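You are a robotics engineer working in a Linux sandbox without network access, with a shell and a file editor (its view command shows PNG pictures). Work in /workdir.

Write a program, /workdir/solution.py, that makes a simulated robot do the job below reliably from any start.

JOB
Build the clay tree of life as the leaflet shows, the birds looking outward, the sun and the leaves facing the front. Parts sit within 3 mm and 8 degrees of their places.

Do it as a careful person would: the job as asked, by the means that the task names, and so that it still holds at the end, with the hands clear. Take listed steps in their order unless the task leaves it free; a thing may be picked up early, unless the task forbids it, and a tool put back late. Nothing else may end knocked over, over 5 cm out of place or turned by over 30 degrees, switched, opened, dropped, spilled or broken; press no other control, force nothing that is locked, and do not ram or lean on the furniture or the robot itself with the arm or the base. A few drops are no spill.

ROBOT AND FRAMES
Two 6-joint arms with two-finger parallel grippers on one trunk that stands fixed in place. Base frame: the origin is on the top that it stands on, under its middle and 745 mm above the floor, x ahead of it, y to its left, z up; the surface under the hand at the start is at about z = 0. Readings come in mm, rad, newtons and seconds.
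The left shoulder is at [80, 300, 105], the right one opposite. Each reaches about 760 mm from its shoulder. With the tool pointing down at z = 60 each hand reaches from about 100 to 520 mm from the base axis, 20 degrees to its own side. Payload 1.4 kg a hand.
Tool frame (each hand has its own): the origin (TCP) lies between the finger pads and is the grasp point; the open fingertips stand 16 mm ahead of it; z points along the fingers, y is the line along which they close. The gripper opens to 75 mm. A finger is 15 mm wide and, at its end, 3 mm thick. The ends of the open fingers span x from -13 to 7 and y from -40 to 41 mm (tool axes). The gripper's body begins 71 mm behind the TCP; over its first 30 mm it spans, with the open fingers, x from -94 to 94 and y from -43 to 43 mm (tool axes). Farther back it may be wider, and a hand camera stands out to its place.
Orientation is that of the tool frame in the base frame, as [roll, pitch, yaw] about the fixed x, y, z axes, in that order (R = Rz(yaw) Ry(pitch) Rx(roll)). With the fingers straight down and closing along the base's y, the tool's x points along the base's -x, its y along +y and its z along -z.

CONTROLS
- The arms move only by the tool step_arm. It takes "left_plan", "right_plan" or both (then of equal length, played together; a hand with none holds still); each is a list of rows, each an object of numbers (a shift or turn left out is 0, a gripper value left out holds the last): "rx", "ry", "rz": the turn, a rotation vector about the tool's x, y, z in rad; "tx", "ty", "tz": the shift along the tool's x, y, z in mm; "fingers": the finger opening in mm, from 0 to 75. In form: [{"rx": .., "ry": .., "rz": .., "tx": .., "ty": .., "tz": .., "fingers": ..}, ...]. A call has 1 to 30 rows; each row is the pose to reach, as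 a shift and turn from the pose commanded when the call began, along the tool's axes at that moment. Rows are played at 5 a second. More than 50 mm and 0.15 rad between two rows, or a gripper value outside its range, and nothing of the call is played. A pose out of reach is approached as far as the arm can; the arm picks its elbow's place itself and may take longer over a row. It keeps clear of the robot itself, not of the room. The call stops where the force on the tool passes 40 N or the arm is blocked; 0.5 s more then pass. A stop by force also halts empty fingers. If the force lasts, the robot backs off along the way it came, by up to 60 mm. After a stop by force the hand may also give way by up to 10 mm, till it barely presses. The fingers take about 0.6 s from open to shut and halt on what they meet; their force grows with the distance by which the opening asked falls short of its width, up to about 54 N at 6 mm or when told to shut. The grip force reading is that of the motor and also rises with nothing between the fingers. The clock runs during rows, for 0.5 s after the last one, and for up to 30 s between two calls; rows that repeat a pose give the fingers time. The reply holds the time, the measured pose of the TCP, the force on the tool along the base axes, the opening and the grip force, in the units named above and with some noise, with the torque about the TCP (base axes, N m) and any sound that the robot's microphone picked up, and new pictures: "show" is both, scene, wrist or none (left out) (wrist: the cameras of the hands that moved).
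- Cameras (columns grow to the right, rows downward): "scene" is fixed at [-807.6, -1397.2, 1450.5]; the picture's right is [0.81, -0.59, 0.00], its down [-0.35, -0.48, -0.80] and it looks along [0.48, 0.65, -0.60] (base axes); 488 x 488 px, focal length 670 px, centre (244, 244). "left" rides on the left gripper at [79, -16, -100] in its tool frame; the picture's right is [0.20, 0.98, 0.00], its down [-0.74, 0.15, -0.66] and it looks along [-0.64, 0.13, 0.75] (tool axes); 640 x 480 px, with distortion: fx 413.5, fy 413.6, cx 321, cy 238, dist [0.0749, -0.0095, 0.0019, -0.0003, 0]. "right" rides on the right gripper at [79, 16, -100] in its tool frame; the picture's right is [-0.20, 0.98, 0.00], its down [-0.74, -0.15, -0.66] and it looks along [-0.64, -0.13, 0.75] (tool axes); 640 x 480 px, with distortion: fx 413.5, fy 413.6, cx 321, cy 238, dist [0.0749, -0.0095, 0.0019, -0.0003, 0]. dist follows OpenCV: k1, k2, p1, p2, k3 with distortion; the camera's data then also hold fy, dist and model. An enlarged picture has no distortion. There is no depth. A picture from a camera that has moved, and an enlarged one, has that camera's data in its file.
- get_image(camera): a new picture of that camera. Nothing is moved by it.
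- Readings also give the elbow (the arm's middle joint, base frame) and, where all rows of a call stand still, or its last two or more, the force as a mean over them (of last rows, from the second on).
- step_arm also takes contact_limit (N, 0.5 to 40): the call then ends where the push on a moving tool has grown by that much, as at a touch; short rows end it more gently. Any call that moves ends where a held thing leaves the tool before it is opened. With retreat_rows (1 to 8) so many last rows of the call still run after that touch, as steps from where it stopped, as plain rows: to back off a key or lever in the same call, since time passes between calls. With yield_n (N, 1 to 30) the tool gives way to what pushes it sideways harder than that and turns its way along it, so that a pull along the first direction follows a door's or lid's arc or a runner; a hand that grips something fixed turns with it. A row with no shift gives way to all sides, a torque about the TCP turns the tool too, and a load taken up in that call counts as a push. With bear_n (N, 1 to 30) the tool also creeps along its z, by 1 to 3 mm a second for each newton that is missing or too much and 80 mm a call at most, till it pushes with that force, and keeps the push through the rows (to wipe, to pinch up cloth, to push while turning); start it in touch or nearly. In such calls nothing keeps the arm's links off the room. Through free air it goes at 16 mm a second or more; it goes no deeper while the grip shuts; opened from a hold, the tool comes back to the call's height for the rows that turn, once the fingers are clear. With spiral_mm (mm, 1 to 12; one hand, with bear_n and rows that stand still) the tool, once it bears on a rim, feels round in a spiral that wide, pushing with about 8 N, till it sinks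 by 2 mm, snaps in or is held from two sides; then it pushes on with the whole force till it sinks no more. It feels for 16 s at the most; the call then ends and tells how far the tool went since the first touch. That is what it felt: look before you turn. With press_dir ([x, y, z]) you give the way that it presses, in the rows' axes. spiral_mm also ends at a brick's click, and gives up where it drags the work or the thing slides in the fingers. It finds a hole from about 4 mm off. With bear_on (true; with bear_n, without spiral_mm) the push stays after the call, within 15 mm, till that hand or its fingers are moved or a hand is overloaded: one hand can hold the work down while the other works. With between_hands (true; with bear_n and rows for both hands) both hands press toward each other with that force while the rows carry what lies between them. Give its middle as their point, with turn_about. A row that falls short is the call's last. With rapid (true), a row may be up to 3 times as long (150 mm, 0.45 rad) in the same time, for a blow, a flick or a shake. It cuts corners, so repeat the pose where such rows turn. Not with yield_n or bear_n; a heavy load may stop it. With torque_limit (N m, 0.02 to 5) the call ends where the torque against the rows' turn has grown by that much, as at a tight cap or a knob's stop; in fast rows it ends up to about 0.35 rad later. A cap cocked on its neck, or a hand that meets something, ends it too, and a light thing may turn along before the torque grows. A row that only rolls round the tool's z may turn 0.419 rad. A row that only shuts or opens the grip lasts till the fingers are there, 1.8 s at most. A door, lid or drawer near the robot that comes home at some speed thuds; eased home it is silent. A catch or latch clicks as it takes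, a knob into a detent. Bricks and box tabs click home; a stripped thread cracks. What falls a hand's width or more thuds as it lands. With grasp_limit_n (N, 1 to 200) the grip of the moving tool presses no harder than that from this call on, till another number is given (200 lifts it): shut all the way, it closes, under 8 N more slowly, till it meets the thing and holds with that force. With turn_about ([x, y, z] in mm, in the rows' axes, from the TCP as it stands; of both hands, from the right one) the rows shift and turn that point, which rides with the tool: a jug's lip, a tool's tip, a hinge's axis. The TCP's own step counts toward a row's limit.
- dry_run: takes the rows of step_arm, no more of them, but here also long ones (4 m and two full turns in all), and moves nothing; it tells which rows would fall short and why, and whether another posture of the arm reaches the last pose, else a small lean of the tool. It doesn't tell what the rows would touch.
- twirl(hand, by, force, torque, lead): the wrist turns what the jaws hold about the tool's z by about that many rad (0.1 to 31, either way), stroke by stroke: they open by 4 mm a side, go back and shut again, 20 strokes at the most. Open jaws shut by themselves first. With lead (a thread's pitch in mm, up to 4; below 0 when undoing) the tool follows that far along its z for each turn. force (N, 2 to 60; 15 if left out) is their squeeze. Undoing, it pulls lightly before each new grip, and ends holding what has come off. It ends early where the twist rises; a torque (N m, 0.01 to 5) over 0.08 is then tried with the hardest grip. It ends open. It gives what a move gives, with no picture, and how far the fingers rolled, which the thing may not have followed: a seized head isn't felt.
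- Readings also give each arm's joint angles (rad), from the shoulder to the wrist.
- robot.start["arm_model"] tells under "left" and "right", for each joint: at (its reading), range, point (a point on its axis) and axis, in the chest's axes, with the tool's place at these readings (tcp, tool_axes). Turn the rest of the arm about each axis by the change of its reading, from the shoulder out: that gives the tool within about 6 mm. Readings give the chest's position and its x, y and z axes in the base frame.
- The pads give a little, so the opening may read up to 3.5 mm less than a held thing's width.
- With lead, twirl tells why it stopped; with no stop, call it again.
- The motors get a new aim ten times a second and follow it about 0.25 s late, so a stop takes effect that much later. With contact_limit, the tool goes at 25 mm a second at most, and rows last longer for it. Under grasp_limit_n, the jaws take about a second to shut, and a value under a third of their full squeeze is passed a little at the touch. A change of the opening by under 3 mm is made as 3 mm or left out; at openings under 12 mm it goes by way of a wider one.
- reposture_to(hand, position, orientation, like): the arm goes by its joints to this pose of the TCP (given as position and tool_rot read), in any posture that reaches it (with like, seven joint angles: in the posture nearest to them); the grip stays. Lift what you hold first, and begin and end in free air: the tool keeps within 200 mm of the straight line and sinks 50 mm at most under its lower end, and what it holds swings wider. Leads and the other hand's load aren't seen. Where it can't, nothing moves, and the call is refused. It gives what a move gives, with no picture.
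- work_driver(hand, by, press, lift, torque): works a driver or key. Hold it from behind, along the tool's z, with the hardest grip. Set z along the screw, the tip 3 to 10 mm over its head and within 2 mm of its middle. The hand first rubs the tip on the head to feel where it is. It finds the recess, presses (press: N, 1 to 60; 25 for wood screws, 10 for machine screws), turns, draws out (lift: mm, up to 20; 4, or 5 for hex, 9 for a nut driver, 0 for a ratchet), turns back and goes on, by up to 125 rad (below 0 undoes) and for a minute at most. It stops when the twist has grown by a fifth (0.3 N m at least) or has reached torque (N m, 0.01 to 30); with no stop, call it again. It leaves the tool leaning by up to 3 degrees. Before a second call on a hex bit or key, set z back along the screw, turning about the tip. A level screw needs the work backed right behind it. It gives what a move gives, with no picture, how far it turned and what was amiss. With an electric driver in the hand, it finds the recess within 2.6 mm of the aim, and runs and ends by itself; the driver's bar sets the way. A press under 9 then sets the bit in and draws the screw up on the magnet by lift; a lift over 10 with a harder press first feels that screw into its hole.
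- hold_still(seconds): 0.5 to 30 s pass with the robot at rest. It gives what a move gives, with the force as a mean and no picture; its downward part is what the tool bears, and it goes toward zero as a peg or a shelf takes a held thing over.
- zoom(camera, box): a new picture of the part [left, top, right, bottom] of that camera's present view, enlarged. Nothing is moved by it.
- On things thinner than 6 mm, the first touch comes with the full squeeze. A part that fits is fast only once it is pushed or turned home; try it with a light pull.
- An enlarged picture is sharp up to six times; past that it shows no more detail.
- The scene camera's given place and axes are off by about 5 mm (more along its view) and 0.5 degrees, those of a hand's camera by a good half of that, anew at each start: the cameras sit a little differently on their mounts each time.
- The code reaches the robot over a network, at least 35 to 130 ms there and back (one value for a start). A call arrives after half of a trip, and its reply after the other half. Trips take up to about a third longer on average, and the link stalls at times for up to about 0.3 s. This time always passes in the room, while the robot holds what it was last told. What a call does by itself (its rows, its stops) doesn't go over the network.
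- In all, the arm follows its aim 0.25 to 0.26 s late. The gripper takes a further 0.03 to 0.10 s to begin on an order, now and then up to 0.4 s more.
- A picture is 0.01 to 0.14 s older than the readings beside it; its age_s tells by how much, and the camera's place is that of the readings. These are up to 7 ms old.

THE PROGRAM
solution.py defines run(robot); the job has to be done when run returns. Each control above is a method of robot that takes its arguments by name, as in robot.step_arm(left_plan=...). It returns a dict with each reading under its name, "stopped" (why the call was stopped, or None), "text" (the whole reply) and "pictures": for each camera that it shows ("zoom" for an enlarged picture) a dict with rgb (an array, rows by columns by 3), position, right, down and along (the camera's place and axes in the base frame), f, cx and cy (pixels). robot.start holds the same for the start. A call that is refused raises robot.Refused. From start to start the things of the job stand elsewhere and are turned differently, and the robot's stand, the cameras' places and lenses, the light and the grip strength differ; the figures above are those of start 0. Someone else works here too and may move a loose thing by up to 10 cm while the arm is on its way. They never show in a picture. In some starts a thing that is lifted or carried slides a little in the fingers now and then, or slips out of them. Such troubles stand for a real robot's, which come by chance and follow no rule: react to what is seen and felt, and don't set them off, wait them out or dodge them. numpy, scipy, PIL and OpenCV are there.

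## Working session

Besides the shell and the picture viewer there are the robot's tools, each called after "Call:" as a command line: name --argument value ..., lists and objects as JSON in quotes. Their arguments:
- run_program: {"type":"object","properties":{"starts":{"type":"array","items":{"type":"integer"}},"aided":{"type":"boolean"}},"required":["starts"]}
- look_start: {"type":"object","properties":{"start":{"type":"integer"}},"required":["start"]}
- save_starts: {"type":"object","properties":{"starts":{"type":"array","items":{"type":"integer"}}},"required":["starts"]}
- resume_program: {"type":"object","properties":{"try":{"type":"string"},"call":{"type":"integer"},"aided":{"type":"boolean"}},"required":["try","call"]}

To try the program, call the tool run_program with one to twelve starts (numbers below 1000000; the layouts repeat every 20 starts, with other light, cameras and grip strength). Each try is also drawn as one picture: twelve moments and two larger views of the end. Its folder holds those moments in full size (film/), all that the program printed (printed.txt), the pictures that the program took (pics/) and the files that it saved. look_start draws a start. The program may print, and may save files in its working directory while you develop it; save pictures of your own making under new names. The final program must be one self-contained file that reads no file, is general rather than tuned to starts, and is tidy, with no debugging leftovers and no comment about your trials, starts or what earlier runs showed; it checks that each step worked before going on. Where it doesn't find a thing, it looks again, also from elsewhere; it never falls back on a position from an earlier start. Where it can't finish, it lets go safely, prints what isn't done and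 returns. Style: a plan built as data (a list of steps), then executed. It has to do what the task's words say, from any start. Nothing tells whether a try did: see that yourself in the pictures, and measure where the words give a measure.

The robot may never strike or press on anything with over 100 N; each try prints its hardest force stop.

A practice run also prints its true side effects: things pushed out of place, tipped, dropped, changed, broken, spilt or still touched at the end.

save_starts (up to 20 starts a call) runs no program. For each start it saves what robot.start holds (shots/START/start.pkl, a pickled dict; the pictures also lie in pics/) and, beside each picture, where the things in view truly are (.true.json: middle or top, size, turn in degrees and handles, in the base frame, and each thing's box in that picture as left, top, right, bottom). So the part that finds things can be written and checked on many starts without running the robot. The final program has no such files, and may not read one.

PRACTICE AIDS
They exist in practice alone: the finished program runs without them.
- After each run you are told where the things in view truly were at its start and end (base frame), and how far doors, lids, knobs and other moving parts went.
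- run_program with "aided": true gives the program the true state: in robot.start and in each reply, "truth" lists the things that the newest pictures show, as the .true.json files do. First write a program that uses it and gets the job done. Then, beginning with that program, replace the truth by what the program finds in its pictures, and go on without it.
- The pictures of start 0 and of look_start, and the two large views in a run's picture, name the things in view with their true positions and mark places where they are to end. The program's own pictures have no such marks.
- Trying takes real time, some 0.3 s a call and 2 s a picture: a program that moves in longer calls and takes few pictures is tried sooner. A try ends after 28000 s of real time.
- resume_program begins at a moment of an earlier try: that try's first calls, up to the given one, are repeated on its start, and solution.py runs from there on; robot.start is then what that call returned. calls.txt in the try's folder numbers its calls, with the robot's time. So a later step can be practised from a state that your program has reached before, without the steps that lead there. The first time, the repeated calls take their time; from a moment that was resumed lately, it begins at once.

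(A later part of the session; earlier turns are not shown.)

Call:
run_program --starts '[212,213,214,215,216,217,218,219,220,221,222,223]' --aided false

```text
start 212: the program ran to its end; ended at 2498 s after 1009 calls; force stops 0; side effects: none; picture: runs/028_start212/film.png
truly, at the start (base frame, mm): tree trunk middle [330.0, 95.0, 90.0], turned -90.0 degrees; long bough middle [460.0, 315.0, 35.0], turned -90.0 degrees; trunk bead middle [330.0, 462.0, 29.0], turned -90.0 degrees; short bough middle [460.0, -260.0, 32.0], turned -90.0 degrees; clay sun middle [330.0, -342.0, 47.0], turned -90.0 degrees; clay leaf middle [330.0, 289.0, 37.0], turned -90.0 degrees; pink clay flower middle [245.0, 346.0, 33.0], turned -90.0 degrees; candle holder middle [245.0, 288.0, 29.0], turned -90.0 degrees; yellow clay flower middle [245.0, 404.0, 33.0], turned -90.0 degrees; clay bird middle [330.0, 347.0, 37.0], turned -90.0 degrees; thin candle middle [245.0, 462.0, 47.0], turned -90.0 degrees; clay leaf middle [245.0, -283.0, 37.0], turned -90.0 degrees; pink clay flower middle [330.0, -168.0, 33.0], turned -90.0 degrees; candle holder middle [330.0, -226.0, 29.0], turned -90.0 degrees; yellow clay flower middle [245.0, -168.0, 33.0], turned -90.0 degrees; clay bird middle [245.0, -225.0, 37.0], turned -90.0 degrees
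truly, at the end (base frame, mm): tree trunk middle [330.0, 95.0, 90.0], turned -90.0 degrees; long bough middle [333.0, 95.0, 95.0], turned -90.0 degrees; trunk bead middle [333.0, 95.0, 111.0], turned 165.0 degrees; short bough middle [333.0, 95.0, 154.0], turned -90.0 degrees; clay sun middle [332.0, 95.0, 191.0], turned -90.0 degrees; clay leaf middle [333.0, 151.0, 101.0], turned -90.0 degrees; pink clay flower middle [333.0, 195.0, 107.0], turned -105.0 degrees; candle holder middle [333.0, 243.0, 123.0], turned -79.0 degrees; yellow clay flower middle [333.0, 145.0, 165.0], turned 119.0 degrees; clay bird middle [333.0, 188.0, 187.0], turned 90.0 degrees; thin candle middle [333.0, 243.0, 163.0], turned -154.0 degrees; clay leaf middle [333.0, 41.0, 101.0], turned -90.0 degrees; pink clay flower middle [333.0, -5.0, 107.0], turned -91.0 degrees; candle holder middle [333.0, -54.0, 123.0], turned -51.0 degrees; yellow clay flower middle [332.0, 44.0, 165.0], turned -102.0 degrees; clay bird middle [333.0, 1.0, 187.0], turned -91.0 degrees
The tree is built.

start 213: the program ran to its end; ended at 2169 s after 911 calls; force stops 0; side effects: none; picture: runs/028_start213/film.png
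truly, at the start (base frame, mm): tree trunk middle [330.0, 95.0, 90.0], turned -90.0 degrees; long bough middle [460.0, 315.0, 35.0], turned -90.0 degrees; trunk bead middle [330.0, 462.0, 29.0], turned -90.0 degrees; short bough middle [460.0, -260.0, 32.0], turned -90.0 degrees; clay sun middle [330.0, -342.0, 47.0], turned -90.0 degrees; clay leaf middle [330.0, 289.0, 37.0], turned -90.0 degrees; pink clay flower middle [245.0, 346.0, 33.0], turned -90.0 degrees; candle holder middle [245.0, 288.0, 29.0], turned -90.0 degrees; yellow clay flower middle [245.0, 404.0, 33.0], turned -90.0 degrees; clay bird middle [330.0, 347.0, 37.0], turned -90.0 degrees; thin candle middle [245.0, 462.0, 47.0], turned -90.0 degrees; clay leaf middle [245.0, -283.0, 37.0], turned -90.0 degrees; pink clay flower middle [330.0, -168.0, 33.0], turned -90.0 degrees; candle holder middle [330.0, -226.0, 29.0], turned -90.0 degrees; yellow clay flower middle [245.0, -168.0, 33.0], turned -90.0 degrees; clay bird middle [245.0, -225.0, 37.0], turned -90.0 degrees
truly, at the end (base frame, mm): tree trunk middle [330.0, 95.0, 90.0], turned -90.0 degrees; long bough middle [333.0, 95.0, 95.0], turned -90.0 degrees; short bough middle [332.0, 95.0, 154.0], turned -90.0 degrees; clay sun middle [332.0, 95.0, 191.0], turned -90.0 degrees; clay leaf middle [333.0, 150.0, 101.0], turned -89.0 degrees; pink clay flower middle [333.0, 194.0, 107.0], turned -104.0 degrees; candle holder middle [333.0, 242.0, 123.0], turned -106.0 degrees; yellow clay flower middle [333.0, 145.0, 165.0], turned 120.0 degrees; clay bird middle [333.0, 187.0, 187.0], turned 90.0 degrees; thin candle middle [334.0, 242.0, 163.0], turned -156.0 degrees; pink clay flower middle [333.0, -6.0, 107.0], turned -86.0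 degrees; candle holder middle [333.0, -53.0, 123.0], turned -79.0 degrees; yellow clay flower middle [331.0, 44.0, 165.0], turned -103.0 degrees; clay bird middle [332.0, 1.0, 187.0], turned -90.0 degrees; thin candle middle [333.0, -53.0, 163.0], turned 42.0 degrees; clay pear middle [298.0, 135.0, 37.0], turned 134.0 degrees
Setback: the right camera did not make out the mat's grid.
The tree is built.

start 214: the program ran to its end; ended at 1989 s after 816 calls; force stops 0; side effects: none; picture: runs/028_start214/film.png
truly, at the start (base frame, mm): tree trunk middle [330.0, 95.0, 90.0], turned -90.0 degrees; long bough middle [460.0, 315.0, 35.0], turned -90.0 degrees; trunk bead middle [330.0, 462.0, 29.0], turned -90.0 degrees; short bough middle [460.0, -260.0, 32.0], turned -90.0 degrees; clay sun middle [330.0, -342.0, 47.0], turned -90.0 degrees; clay leaf middle [330.0, 289.0, 37.0], turned -90.0 degrees; pink clay flower middle [245.0, 346.0, 33.0], turned -90.0 degrees; candle holder middle [245.0, 288.0, 29.0], turned -90.0 degrees; yellow clay flower middle [245.0, 404.0, 33.0], turned -90.0 degrees; clay bird middle [330.0, 347.0, 37.0], turned -90.0 degrees; thin candle middle [245.0, 462.0, 47.0], turned -90.0 degrees; clay leaf middle [245.0, -283.0, 37.0], turned -90.0 degrees; thin candle middle [245.0, -342.0, 47.0], turned -90.0 degrees; clay pear middle [330.0, 404.0, 33.0], turned -90.0 degrees; clay apple middle [330.0, -284.0, 31.0], turned -90.0 degrees; teal t-shirt middle [326.0, -512.0, 36.0], its own corners (two of the hem, then the upper outer ends) [[331.0, -591.0, 5.0], [322.0, -519.0, 5.0], [424.0, -463.0, 5.0], [249.0, -567.0, 5.0]], the middle of its top edge [349.0, -428.0, 9.0], 21% lying open
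truly, at the end (base frame, mm): tree trunk middle [330.0, 95.0, 90.0], turned -90.0 degrees; long bough middle [333.0, 95.0, 95.0], turned -90.0 degrees; trunk bead middle [332.0, 96.0, 111.0], turned 161.0 degrees; short bough middle [333.0, 95.0, 154.0], turned -90.0 degrees; clay sun middle [332.0, 95.0, 191.0], turned -90.0 degrees; clay leaf middle [333.0, 151.0, 101.0], turned -91.0 degrees; pink clay flower middle [333.0, 195.0, 107.0], turned -106.0 degrees; candle holder middle [333.0, 243.0, 123.0], turned -76.0 degrees; yellow clay flower middle [333.0, 145.0, 165.0], turned 119.0 degrees; clay bird middle [333.0, 188.0, 187.0], turned 90.0 degrees; thin candle middle [333.0, 243.0, 163.0], turned -154.0 degrees; clay leaf middle [332.0, 41.0, 101.0], turned -90.0 degrees; pink clay flower middle [332.0, -5.0, 107.0], turned -90.0 degrees; candle holder middle [331.0, -53.0, 123.0], turned -90.0 degrees; yellow clay flower middle [333.0, 45.0, 165.0], turned -104.0 degrees; clay bird middle [332.0, 2.0, 187.0], turned -90.0 degrees
The tree is built.

start 215: the program ran to its end; ended at 2104 s after 841 calls; force stops 0; side effects: none; picture: runs/028_start215/film.png
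truly, at the start (base frame, mm): tree trunk middle [330.0, 95.0, 90.0], turned -90.0 degrees; long bough middle [460.0, 315.0, 35.0], turned -90.0 degrees; trunk bead middle [330.0, 462.0, 29.0], turned -90.0 degrees; short bough middle [460.0, -260.0, 32.0], turned -90.0 degrees; clay sun middle [330.0, -342.0, 47.0], turned -90.0 degrees; clay leaf middle [330.0, 289.0, 37.0], turned -90.0 degrees; pink clay flower middle [245.0, 346.0, 33.0], turned -90.0 degrees; candle holder middle [245.0, 288.0, 29.0], turned -90.0 degrees; yellow clay flower middle [245.0, 404.0, 33.0], turned -90.0 degrees; clay bird middle [330.0, 347.0, 37.0], turned -90.0 degrees; thin candle middle [245.0, 462.0, 47.0], turned -90.0 degrees; clay leaf middle [245.0, -283.0, 37.0], turned -90.0 degrees; pink clay flower middle [330.0, -168.0, 33.0], turned -90.0 degrees; candle holder middle [330.0, -226.0, 29.0], turned -90.0 degrees; clay bird middle [245.0, -225.0, 37.0], turned -90.0 degrees; thin candle middle [245.0, -342.0, 47.0], turned -90.0 degrees
truly, at the end (base frame, mm): tree trunk middle [330.0, 95.0, 90.0], turned -90.0 degrees; long bough middle [333.0, 95.0, 95.0], turned -90.0 degrees; trunk bead middle [333.0, 95.0, 111.0], turned 159.0 degrees; short bough middle [333.0, 96.0, 154.0], turned -90.0 degrees; clay sun middle [333.0, 95.0, 191.0], turned -89.0 degrees; clay leaf middle [333.0, 151.0, 101.0], turned -90.0 degrees; pink clay flower middle [333.0, 195.0, 107.0], turned -106.0 degrees; candle holder middle [333.0, 243.0, 123.0], turned -82.0 degrees; yellow clay flower middle [333.0, 146.0, 165.0], turned 118.0 degrees; clay bird middle [333.0, 189.0, 187.0], turned 89.0 degrees; thin candle middle [333.0, 244.0, 163.0], turned -161.0 degrees; clay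 leaf middle [333.0, 41.0, 101.0], turned -91.0 degrees; pink clay flower middle [333.0, -5.0, 107.0], turned -93.0 degrees; candle holder middle [333.0, -53.0, 123.0], turned -52.0 degrees; yellow clay flower middle [333.0, 45.0, 165.0], turned -60.0 degrees; clay bird middle [333.0, 3.0, 187.0], turned -90.0 degrees
The tree is built.

start 216: the program ran to its end; ended at 2133 s after 890 calls; force stops 0; side effects: none; picture: runs/028_start216/film.png
truly, at the start (base frame, mm): tree trunk middle [330.0, 95.0, 90.0], turned -90.0 degrees; long bough middle [460.0, 315.0, 35.0], turned -90.0 degrees; trunk bead middle [330.0, 462.0, 29.0], turned -90.0 degrees; short bough middle [460.0, -260.0, 32.0], turned -90.0 degrees; clay sun middle [330.0, -342.0, 47.0], turned -90.0 degrees; pink clay flower middle [245.0, 346.0, 33.0], turned -90.0 degrees; yellow clay flower middle [245.0, 404.0, 33.0], turned -90.0 degrees; clay bird middle [330.0, 347.0, 37.0], turned -90.0 degrees; thin candle middle [245.0, 462.0, 47.0], turned -90.0 degrees; clay leaf middle [245.0, -283.0, 37.0], turned -90.0 degrees; pink clay flower middle [330.0, -168.0, 33.0], turned -90.0 degrees; candle holder middle [330.0, -226.0, 29.0], turned -90.0 degrees; yellow clay flower middle [245.0, -168.0, 33.0], turned -90.0 degrees; clay bird middle [245.0, -225.0, 37.0], turned -90.0 degrees; thin candle middle [245.0, -342.0, 47.0], turned -90.0 degrees; clay pear middle [330.0, 404.0, 33.0], turned -90.0 degrees
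truly, at the end (base frame, mm): tree trunk middle [330.0, 95.0, 90.0], turned -90.0 degrees; long bough middle [333.0, 95.0, 95.0], turned -90.0 degrees; trunk bead middle [333.0, 95.0, 111.0], turned 161.0 degrees; short bough middle [333.0, 95.0, 154.0], turned -91.0 degrees; clay sun middle [333.0, 95.0, 191.0], turned -90.0 degrees; clay leaf middle [333.0, 151.0, 101.0], turned -91.0 degrees; pink clay flower middle [332.0, 196.0, 107.0], turned -106.0 degrees; candle holder middle [333.0, 243.0, 123.0], turned -98.0 degrees; yellow clay flower middle [333.0, 145.0, 165.0], turned 118.0 degrees; clay bird middle [334.0, 188.0, 187.0], turned 89.0 degrees; thin candle middle [333.0, 243.0, 163.0], turned -144.0 degrees; clay leaf middle [333.0, 41.0, 101.0], turned -89.0 degrees; pink clay flower middle [333.0, -4.0, 107.0], turned -89.0 degrees; candle holder middle [333.0, -52.0, 123.0], turned -81.0 degrees; yellow clay flower middle [332.0, 45.0, 165.0], turned -60.0 degrees; clay bird middle [332.0, 2.0, 187.0], turned -90.0 degrees
The tree is built.

start 217: the program ran to its end; ended at 2301 s after 978 calls; force stops 0; side effects: none; picture: runs/028_start217/film.png
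truly, at the start (base frame, mm): tree trunk middle [330.0, 95.0, 90.0], turned -90.0 degrees; long bough middle [460.0, 315.0, 35.0], turned -90.0 degrees; trunk bead middle [330.0, 462.0, 29.0], turned -90.0 degrees; short bough middle [460.0, -260.0, 32.0], turned -90.0 degrees; clay sun middle [330.0, -342.0, 47.0], turned -90.0 degrees; clay leaf middle [330.0, 289.0, 37.0], turned -90.0 degrees; pink clay flower middle [245.0, 346.0, 33.0], turned -90.0 degrees; candle holder middle [245.0, 288.0, 29.0], turned -90.0 degrees; yellow clay flower middle [245.0, 404.0, 33.0], turned -90.0 degrees; clay bird middle [330.0, 347.0, 37.0], turned -90.0 degrees; thin candle middle [245.0, 462.0, 47.0], turned -90.0 degrees; clay leaf middle [245.0, -283.0, 37.0], turned -90.0 degrees; pink clay flower middle [330.0, -168.0, 33.0], turned -90.0 degrees; candle holder middle [330.0, -226.0, 29.0], turned -90.0 degrees; yellow clay flower middle [245.0, -168.0, 33.0], turned -90.0 degrees; clay bird middle [245.0, -225.0, 37.0], turned -90.0 degrees
truly, at the end (base frame, mm): tree trunk middle [330.0, 95.0, 90.0], turned -90.0 degrees; long bough middle [333.0, 94.0, 95.0], turned -90.0 degrees; trunk bead middle [332.0, 94.0, 111.0], turned 161.0 degrees; short bough middle [332.0, 94.0, 154.0], turned -90.0 degrees; clay sun middle [333.0, 94.0, 191.0], turned -91.0 degrees; clay leaf middle [333.0, 150.0, 101.0], turned -91.0 degrees; pink clay flower middle [333.0, 194.0, 107.0], turned -102.0 degrees; candle holder middle [334.0, 243.0, 123.0], turned -83.0 degrees; yellow clay flower middle [333.0, 144.0, 165.0], turned 120.0 degrees; clay bird middle [332.0, 188.0, 187.0], turned 90.0 degrees; thin candle middle [334.0, 242.0, 163.0], turned -151.0 degrees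; pink clay flower middle [333.0, -6.0, 107.0], turned -89.0 degrees; candle holder middle [332.0, -54.0, 123.0], turned -54.0 degrees; yellow clay flower middle [332.0, 44.0, 165.0], turned -103.0 degrees; clay bird middle [333.0, 1.0, 187.0], turned -90.0 degrees; thin candle middle [332.0, -54.0, 163.0], turned 57.0 degrees
The tree is built.

start 218: the program ran to its end; ended at 2058 s after 788 calls; force stops 0; side effects: none; picture: runs/028_start218/film.png
truly, at the start (base frame, mm): tree trunk middle [330.0, 95.0, 90.0], turned -90.0 degrees; long bough middle [460.0, 315.0, 35.0], turned -90.0 degrees; trunk bead middle [330.0, 462.0, 29.0], turned -90.0 degrees; short bough middle [460.0, -260.0, 32.0], turned -90.0 degrees; clay sun middle [330.0, -342.0, 47.0], turned -90.0 degrees; clay leaf middle [330.0, 289.0, 37.0], turned -90.0 degrees; pink clay flower middle [245.0, 346.0, 33.0], turned -90.0 degrees; candle holder middle [245.0, 288.0, 29.0], turned -90.0 degrees; yellow clay flower middle [245.0, 404.0, 33.0], turned -90.0 degrees; clay bird middle [330.0, 347.0, 37.0], turned -90.0 degrees; thin candle middle [245.0, 462.0, 47.0], turned -90.0 degrees; clay leaf middle [245.0, -283.0, 37.0], turned -90.0 degrees; pink clay flower middle [330.0, -168.0, 33.0], turned -90.0 degrees; candle holder middle [330.0, -226.0, 29.0], turned -90.0 degrees; clay bird middle [245.0, -225.0, 37.0], turned -90.0 degrees; thin candle middle [245.0, -342.0, 47.0], turned -90.0 degrees
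truly, at the end (base frame, mm): tree trunk middle [330.0, 95.0, 90.0], turned -90.0 degrees; long bough middle [333.0, 95.0, 95.0], turned -90.0 degrees; trunk bead middle [331.0, 95.0, 111.0], turned 165.0 degrees; short bough middle [332.0, 95.0, 154.0], turned -90.0 degrees; clay sun middle [332.0, 95.0, 191.0], turned -89.0 degrees; clay leaf middle [333.0, 150.0, 101.0], turned -92.0 degrees; pink clay flower middle [332.0, 195.0, 107.0], turned -106.0 degrees; candle holder middle [332.0, 243.0, 123.0], turned -75.0 degrees; yellow clay flower middle [333.0, 145.0, 165.0], turned 118.0 degrees; clay bird middle [333.0, 188.0, 187.0], turned 90.0 degrees; thin candle middle [332.0, 243.0, 163.0], turned -152.0 degrees; clay leaf middle [333.0, 41.0, 101.0], turned -90.0 degrees; pink clay flower middle [333.0, -5.0, 107.0], turned -89.0 degrees; candle holder middle [333.0, -53.0, 123.0], turned -91.0 degrees; yellow clay flower middle [332.0, 45.0, 165.0], turned -60.0 degrees; clay bird middle [332.0, 2.0, 187.0], turned -90.0 degrees
The tree is built.

start 219: the program ran to its end; ended at 2565 s after 1027 calls; force stops 0; side effects: none; picture: runs/028_start219/film.png
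truly, at the start (base frame, mm): tree trunk middle [330.0, 95.0, 90.0], turned -90.0 degrees; long bough middle [460.0, 315.0, 35.0], turned -90.0 degrees; trunk bead middle [330.0, 462.0, 29.0], turned -90.0 degrees; short bough middle [460.0, -260.0, 32.0], turned -90.0 degrees; clay sun middle [330.0, -342.0, 47.0], turned -90.0 degrees; clay leaf middle [330.0, 289.0, 37.0], turned -90.0 degrees; pink clay flower middle [245.0, 346.0, 33.0], turned -90.0 degrees; candle holder middle [245.0, 288.0, 29.0], turned -90.0 degrees; yellow clay flower middle [245.0, 404.0, 33.0], turned -90.0 degrees; clay bird middle [330.0, 347.0, 37.0], turned -90.0 degrees; thin candle middle [245.0, 462.0, 47.0], turned -90.0 degrees; clay leaf middle [245.0, -283.0, 37.0], turned -90.0 degrees; pink clay flower middle [330.0, -168.0, 33.0], turned -90.0 degrees; candle holder middle [330.0, -226.0, 29.0], turned -90.0 degrees; yellow clay flower middle [245.0, -168.0, 33.0], turned -90.0 degrees; clay bird middle [245.0, -225.0, 37.0], turned -90.0 degrees
truly, at the end (base frame, mm): tree trunk middle [337.0, 53.0, 90.0], turned -92.0 degrees; long bough middle [340.0, 53.0, 95.0], turned -92.0 degrees; trunk bead middle [340.0, 53.0, 111.0], turned 159.0 degrees; short bough middle [340.0, 53.0, 154.0], turned -93.0 degrees; clay sun middle [340.0, 53.0, 191.0], turned -93.0 degrees; clay leaf middle [342.0, 108.0, 101.0], turned -92.0 degrees; pink clay flower middle [344.0, 152.0, 107.0], turned -106.0 degrees; candle holder middle [346.0, 200.0, 123.0], turned -130.0 degrees; yellow clay flower middle [342.0, 102.0, 165.0], turned 117.0 degrees; clay bird middle [344.0, 145.0, 187.0], turned 88.0 degrees; thin candle middle [346.0, 200.0, 163.0], turned 179.0 degrees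; clay leaf middle [338.0, -2.0, 101.0], turned -91.0 degrees; pink clay flower middle [337.0, -47.0, 107.0], turned -75.0 degrees; candle holder middle [335.0, -96.0, 123.0], turned -53.0 degrees; yellow clay flower middle [338.0, 3.0, 165.0], turned -104.0 degrees; clay bird middle [336.0, -40.0, 187.0], turned -92.0 degrees
Setback: the trunk is not where it was.
The tree is built.

start 220: the program ran to its end; ended at 2205 s after 882 calls; force stops 0; side effects: none; picture: runs/028_start220/film.png
truly, at the start (base frame, mm): tree trunk middle [330.0, 95.0, 90.0], turned -90.0 degrees; long bough middle [460.0, 315.0, 35.0], turned -90.0 degrees; trunk bead middle [330.0, 462.0, 29.0], turned -90.0 degrees; short bough middle [460.0, -260.0, 32.0], turned -90.0 degrees; clay sun middle [330.0, -342.0, 47.0], turned -90.0 degrees; clay leaf middle [330.0, 289.0, 37.0], turned -90.0 degrees; pink clay flower middle [245.0, 346.0, 33.0], turned -90.0 degrees; candle holder middle [245.0, 288.0, 29.0], turned -90.0 degrees; yellow clay flower middle [245.0, 404.0, 33.0], turned -90.0 degrees; clay bird middle [330.0, 347.0, 37.0], turned -90.0 degrees; thin candle middle [245.0, 462.0, 47.0], turned -90.0 degrees; clay leaf middle [245.0, -283.0, 37.0], turned -90.0 degrees; yellow clay flower middle [245.0, -168.0, 33.0], turned -90.0 degrees; thin candle middle [245.0, -342.0, 47.0], turned -90.0 degrees; clay pear middle [330.0, 404.0, 33.0], turned -90.0 degrees; clay apple middle [330.0, -284.0, 31.0], turned -90.0 degrees
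truly, at the end (base frame, mm): tree trunk middle [317.0, 39.0, 90.0], turned -90.0 degrees; long bough middle [319.0, 39.0, 95.0], turned -91.0 degrees; trunk bead middle [319.0, 39.0, 111.0], turned 162.0 degrees; short bough middle [319.0, 39.0, 154.0], turned -91.0 degrees; clay sun middle [319.0, 40.0, 191.0], turned -91.0 degrees; clay leaf middle [320.0, 95.0, 101.0], turned -92.0 degrees; pink clay flower middle [321.0, 139.0, 107.0], turned -125.0 degrees; candle holder middle [321.0, 187.0, 123.0], turned -128.0 degrees; yellow clay flower middle [320.0, 90.0, 165.0], turned 118.0 degrees; clay bird middle [321.0, 132.0, 187.0], turned 89.0 degrees; thin candle middle [321.0, 187.0, 163.0], turned -177.0 degrees; clay leaf middle [319.0, -15.0, 101.0], turned -92.0 degrees; pink clay flower middle [318.0, -60.0, 107.0], turned -91.0 degrees; candle holder middle [317.0, -108.0, 123.0], turned -77.0 degrees; yellow clay flower middle [318.0, -10.0, 165.0], turned -106.0 degrees; clay bird middle [317.0, -54.0, 187.0], turned -90.0 degrees
Setback: the trunk has been moved.
The tree is built.

start 221: the program ran to its end; ended at 2121 s after 826 calls; force stops 0; side effects: none; picture: runs/028_start221/film.png
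truly, at the start (base frame, mm): tree trunk middle [330.0, 95.0, 90.0], turned -90.0 degrees; long bough middle [460.0, 315.0, 35.0], turned -90.0 degrees; trunk bead middle [330.0, 462.0, 29.0], turned -90.0 degrees; short bough middle [460.0, -260.0, 32.0], turned -90.0 degrees; clay sun middle [330.0, -342.0, 47.0], turned -90.0 degrees; clay leaf middle [330.0, 289.0, 37.0], turned -90.0 degrees; pink clay flower middle [245.0, 346.0, 33.0], turned -90.0 degrees; candle holder middle [245.0, 288.0, 29.0], turned -90.0 degrees; yellow clay flower middle [245.0, 404.0, 33.0], turned -90.0 degrees; clay bird middle [330.0, 347.0, 37.0], turned -90.0 degrees; thin candle middle [245.0, 462.0, 47.0], turned -90.0 degrees; clay leaf middle [245.0, -283.0, 37.0], turned -90.0 degrees; candle holder middle [330.0, -226.0, 29.0], turned -90.0 degrees; clay bird middle [245.0, -225.0, 37.0], turned -90.0 degrees; thin candle middle [245.0, -342.0, 47.0], turned -90.0 degrees; clay pear middle [330.0, 404.0, 33.0], turned -90.0 degrees
truly, at the end (base frame, mm): tree trunk middle [330.0, 95.0, 90.0], turned -90.0 degrees; long bough middle [333.0, 96.0, 95.0], turned -90.0 degrees; trunk bead middle [333.0, 95.0, 111.0], turned 158.0 degrees; short bough middle [332.0, 96.0, 154.0], turned -90.0 degrees; clay sun middle [332.0, 96.0, 191.0], turned -90.0 degrees; clay leaf middle [333.0, 151.0, 101.0], turned -90.0 degrees; pink clay flower middle [333.0, 196.0, 107.0], turned -106.0 degrees; candle holder middle [332.0, 244.0, 123.0], turned -88.0 degrees; yellow clay flower middle [333.0, 146.0, 165.0], turned 101.0 degrees; clay bird middle [333.0, 189.0, 187.0], turned 90.0 degrees; thin candle middle [332.0, 244.0, 163.0], turned -156.0 degrees; pink clay flower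 middle [333.0, -4.0, 107.0], turned -91.0 degrees; candle holder middle [333.0, -53.0, 123.0], turned -81.0 degrees; yellow clay flower middle [332.0, 46.0, 165.0], turned -106.0 degrees; clay bird middle [331.0, 2.0, 187.0], turned -90.0 degrees; thin candle middle [334.0, -53.0, 163.0], turned 61.0 degrees
The tree is built.

start 222: the program ran to its end; ended at 2916 s after 1160 calls; force stops 0; side effects: none; picture: runs/028_start222/film.png
truly, at the start (base frame, mm): tree trunk middle [330.0, 95.0, 90.0], turned -90.0 degrees; long bough middle [460.0, 315.0, 35.0], turned -90.0 degrees; trunk bead middle [330.0, 462.0, 29.0], turned -90.0 degrees; short bough middle [460.0, -260.0, 32.0], turned -90.0 degrees; clay sun middle [330.0, -342.0, 47.0], turned -90.0 degrees; clay leaf middle [330.0, 289.0, 37.0], turned -90.0 degrees; pink clay flower middle [245.0, 346.0, 33.0], turned -90.0 degrees; candle holder middle [245.0, 288.0, 29.0], turned -90.0 degrees; yellow clay flower middle [245.0, 404.0, 33.0], turned -90.0 degrees; clay bird middle [330.0, 347.0, 37.0], turned -90.0 degrees; thin candle middle [245.0, 462.0, 47.0], turned -90.0 degrees; clay leaf middle [245.0, -283.0, 37.0], turned -90.0 degrees; pink clay flower middle [330.0, -168.0, 33.0], turned -90.0 degrees; candle holder middle [330.0, -226.0, 29.0], turned -90.0 degrees; clay bird middle [245.0, -225.0, 37.0], turned -90.0 degrees; thin candle middle [245.0, -342.0, 47.0], turned -90.0 degrees
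truly, at the end (base frame, mm): tree trunk middle [330.0, 95.0, 90.0], turned -90.0 degrees; long bough middle [333.0, 94.0, 95.0], turned -90.0 degrees; trunk bead middle [332.0, 94.0, 111.0], turned 76.0 degrees; short bough middle [332.0, 95.0, 154.0], turned -91.0 degrees; clay sun middle [332.0, 95.0, 191.0], turned -90.0 degrees; clay leaf middle [333.0, 150.0, 101.0], turned -90.0 degrees; pink clay flower middle [333.0, 195.0, 107.0], turned -105.0 degrees; candle holder middle [334.0, 242.0, 123.0], turned -80.0 degrees; yellow clay flower middle [334.0, 145.0, 165.0], turned 119.0 degrees; clay bird middle [334.0, 188.0, 187.0], turned 89.0 degrees; thin candle middle [334.0, 242.0, 163.0], turned -147.0 degrees; clay leaf middle [332.0, 40.0, 101.0], turned -90.0 degrees; pink clay flower middle [332.0, -5.0, 107.0], turned -86.0 degrees; candle holder middle [332.0, -53.0, 123.0], turned -49.0 degrees; yellow clay flower middle [331.0, 45.0, 165.0], turned -59.0 degrees; clay bird middle [331.0, 1.0, 187.0], turned -90.0 degrees
Setback: the left arm stopped: stopped in row 5 (left hand): the held thing left the tool; the commanded pose is now the measured one.
Setback: something keeps the bead from its seat.
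Setback: something keeps the bead from its seat.
The tree is built.

start 223: the program ran to its end; ended at 2199 s after 876 calls; force stops 0; side effects: none; picture: runs/028_start223/film.png
truly, at the start (base frame, mm): tree trunk middle [330.0, 95.0, 90.0], turned -90.0 degrees; long bough middle [460.0, 315.0, 35.0], turned -90.0 degrees; trunk bead middle [330.0, 462.0, 29.0], turned -90.0 degrees; short bough middle [460.0, -260.0, 32.0], turned -90.0 degrees; clay sun middle [330.0, -342.0, 47.0], turned -90.0 degrees; clay leaf middle [330.0, 289.0, 37.0], turned -90.0 degrees; pink clay flower middle [245.0, 346.0, 33.0], turned -90.0 degrees; candle holder middle [245.0, 288.0, 29.0], turned -90.0 degrees; yellow clay flower middle [245.0, 404.0, 33.0], turned -90.0 degrees; clay bird middle [330.0, 347.0, 37.0], turned -90.0 degrees; thin candle middle [245.0, 462.0, 47.0], turned -90.0 degrees; clay leaf middle [245.0, -283.0, 37.0], turned -90.0 degrees; pink clay flower middle [330.0, -168.0, 33.0], turned -90.0 degrees; candle holder middle [330.0, -226.0, 29.0], turned -90.0 degrees; yellow clay flower middle [245.0, -168.0, 33.0], turned -90.0 degrees; clay bird middle [245.0, -225.0, 37.0], turned -90.0 degrees
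truly, at the end (base frame, mm): tree trunk middle [330.0, 95.0, 90.0], turned -90.0 degrees; long bough middle [333.0, 95.0, 95.0], turned -90.0 degrees; trunk bead middle [333.0, 95.0, 111.0], turned 164.0 degrees; short bough middle [333.0, 94.0, 154.0], turned -90.0 degrees; clay sun middle [333.0, 95.0, 191.0], turned -91.0 degrees; clay leaf middle [332.0, 150.0, 101.0], turned -89.0 degrees; pink clay flower middle [332.0, 194.0, 107.0], turned -106.0 degrees; candle holder middle [333.0, 242.0, 123.0], turned -85.0 degrees; yellow clay flower middle [333.0, 144.0, 165.0], turned 119.0 degrees; clay bird middle [332.0, 187.0, 187.0], turned 91.0 degrees; thin candle middle [333.0, 242.0, 163.0], turned -153.0 degrees; clay leaf middle [333.0, 40.0, 101.0], turned -89.0 degrees; pink clay flower middle [333.0, -5.0, 107.0], turned -86.0 degrees; candle holder middle [333.0, -53.0, 123.0], turned -84.0 degrees; yellow clay flower middle [333.0, 45.0, 165.0], turned -59.0 degrees; clay bird middle [333.0, 1.0, 187.0], turned -89.0 degrees
The tree is built.
```

```bash
cd /workdir; cmp solution.py /tmp/solution_v10.py && echo same; wc -l solution.py; ls runs | tail -15; dev/py final_views.py /tmp/fin.png $(cd runs; ls -d 028_*)
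```

```text
same
2576 solution.py
027_start33
027_start35
027_start40
028_start212
028_start213
028_start214
028_start215
028_start216
028_start217
028_start218
028_start219
028_start220
028_start221
028_start222
028_start223
```

View /tmp/fin.png

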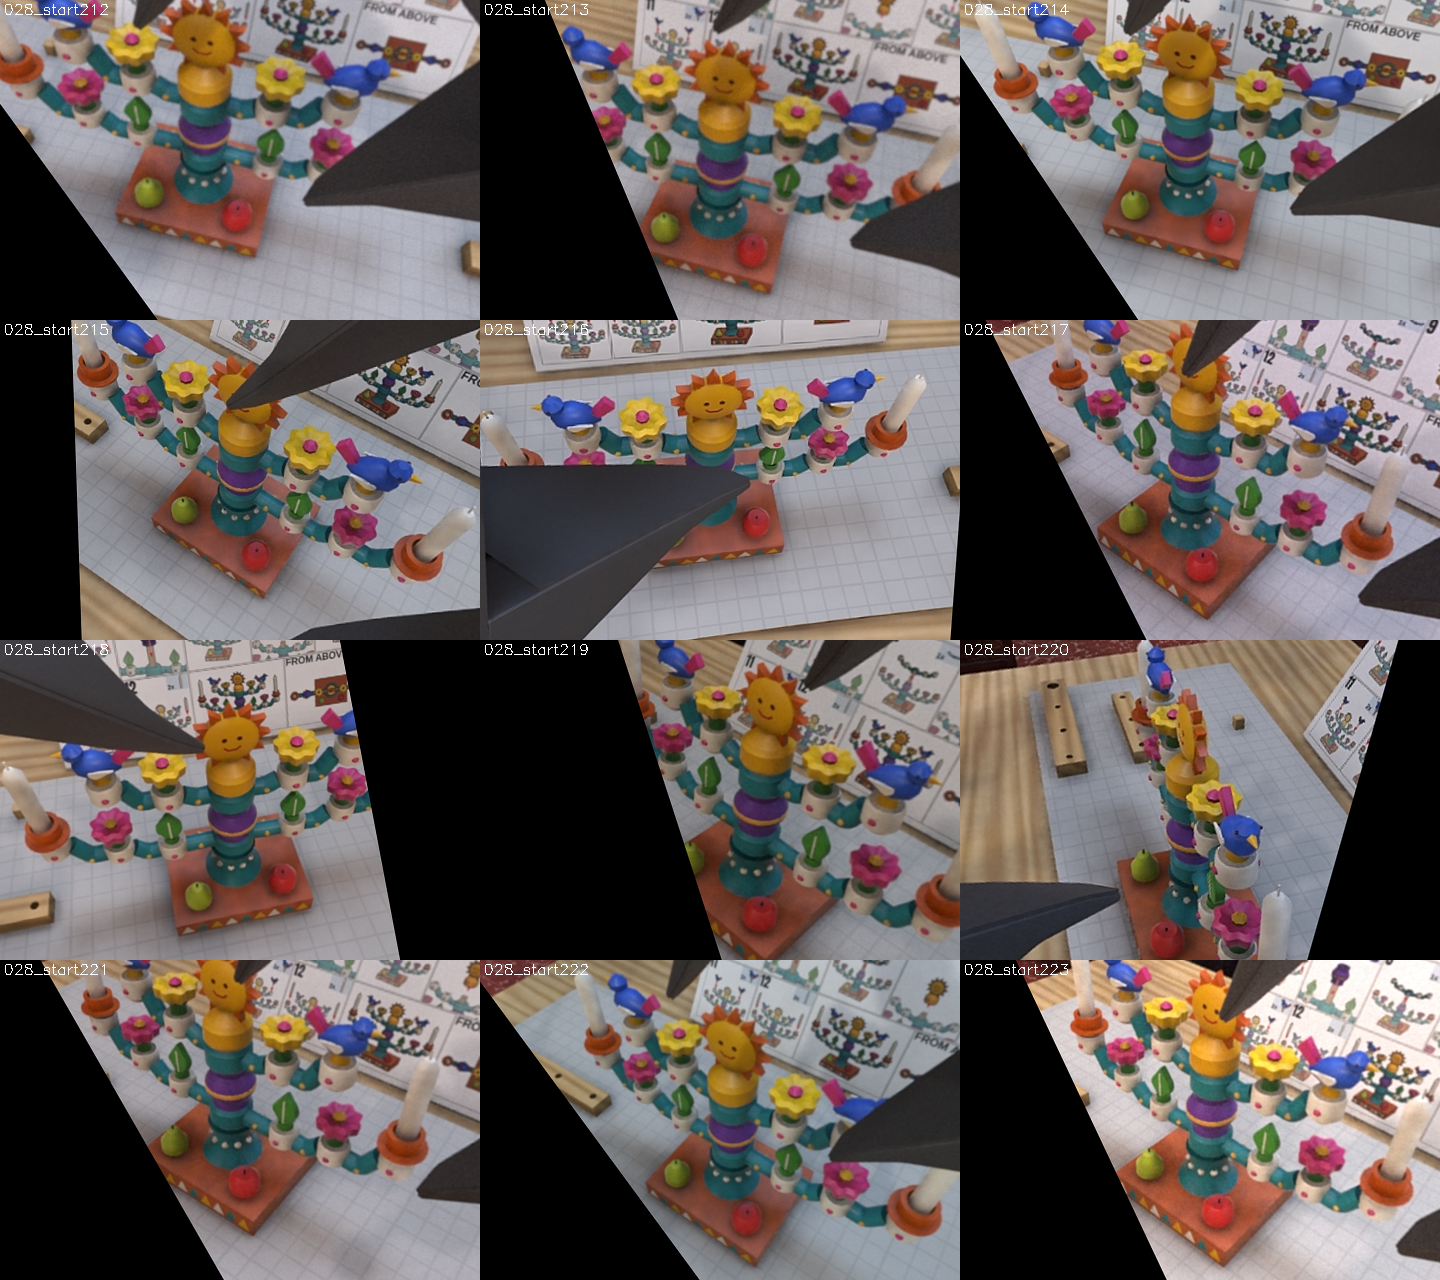

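```bash
cd /workdir; N=3 dev/py final_views.py /tmp/fin2.png 028_start212 028_start213 028_start214 028_start218 028_start219; sed -n 505,530p runs/028_start222/calls.txt | cut -c1-220; cat dev/around.py 2>/dev/null | head -30
```

```text
505 1186.9 s zoom
506 1187.0 s zoom
507 1190.7 s step_arm
508 1195.8 s step_arm
509 1200.6 s step_arm
510 1200.7 s zoom
511 1205.6 s step_arm
512 1210.4 s step_arm
513 1212.6 s step_arm
514 1213.8 s step_arm
515 1219.4 s step_arm
516 1219.5 s zoom
517 1225.0 s step_arm
518 1225.1 s get_image
519 1227.7 s step_arm
520 1228.5 s reposture_to
521 1229.6 s step_arm
522 1230.8 s step_arm
523 1235.9 s step_arm
524 1240.5 s step_arm
525 1247.1 s step_arm
526 1247.2 s get_image
527 1251.5 s step_arm
528 1251.6 s get_image
529 1256.3 s step_arm
530 1256.4 s get_image
# around.py RUN first last : the program's pictures between two calls
import sys,glob,os,numpy as np,cv2,json
from PIL import Image
run,a,b=sys.argv[1],int(sys.argv[2]),int(sys.argv[3])
C=[l.split() for l in open(f'/workdir/runs/{run}/calls.txt')]; C=[int(c[0]) for c in C if c[-1] in('zoom','get_image')]
F=sorted(glob.glob(f'/workdir/runs/{run}/pics/*.png'),key=lambda f:int(os.path.basename(f).split('_')[0]))[3:]
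ims=[]
for c,f in zip(C,F):
    if a<=c<=b:
        im=np.ascontiguousarray(cv2.resize(np.array(Image.open(f).convert('RGB')),(360,270),interpolation=cv2.INTER_AREA)[::-1,::-1]); cv2.putText(im,f'{c} {os.path.basename(f)}',(3,14),0,.5,(255,255,0),1); ims.append(im)
        d=json.load(open(f[:-3]+'json')); print(c,os.path.basename(f),d['position'],d['along'])
while len(ims)%4: ims.append(0*ims[0])
Image.fromarray(np.vstack([np.hstack(ims[i:i+4]) for i in range(0,len(ims),4)])).save('/tmp/m.png')
```

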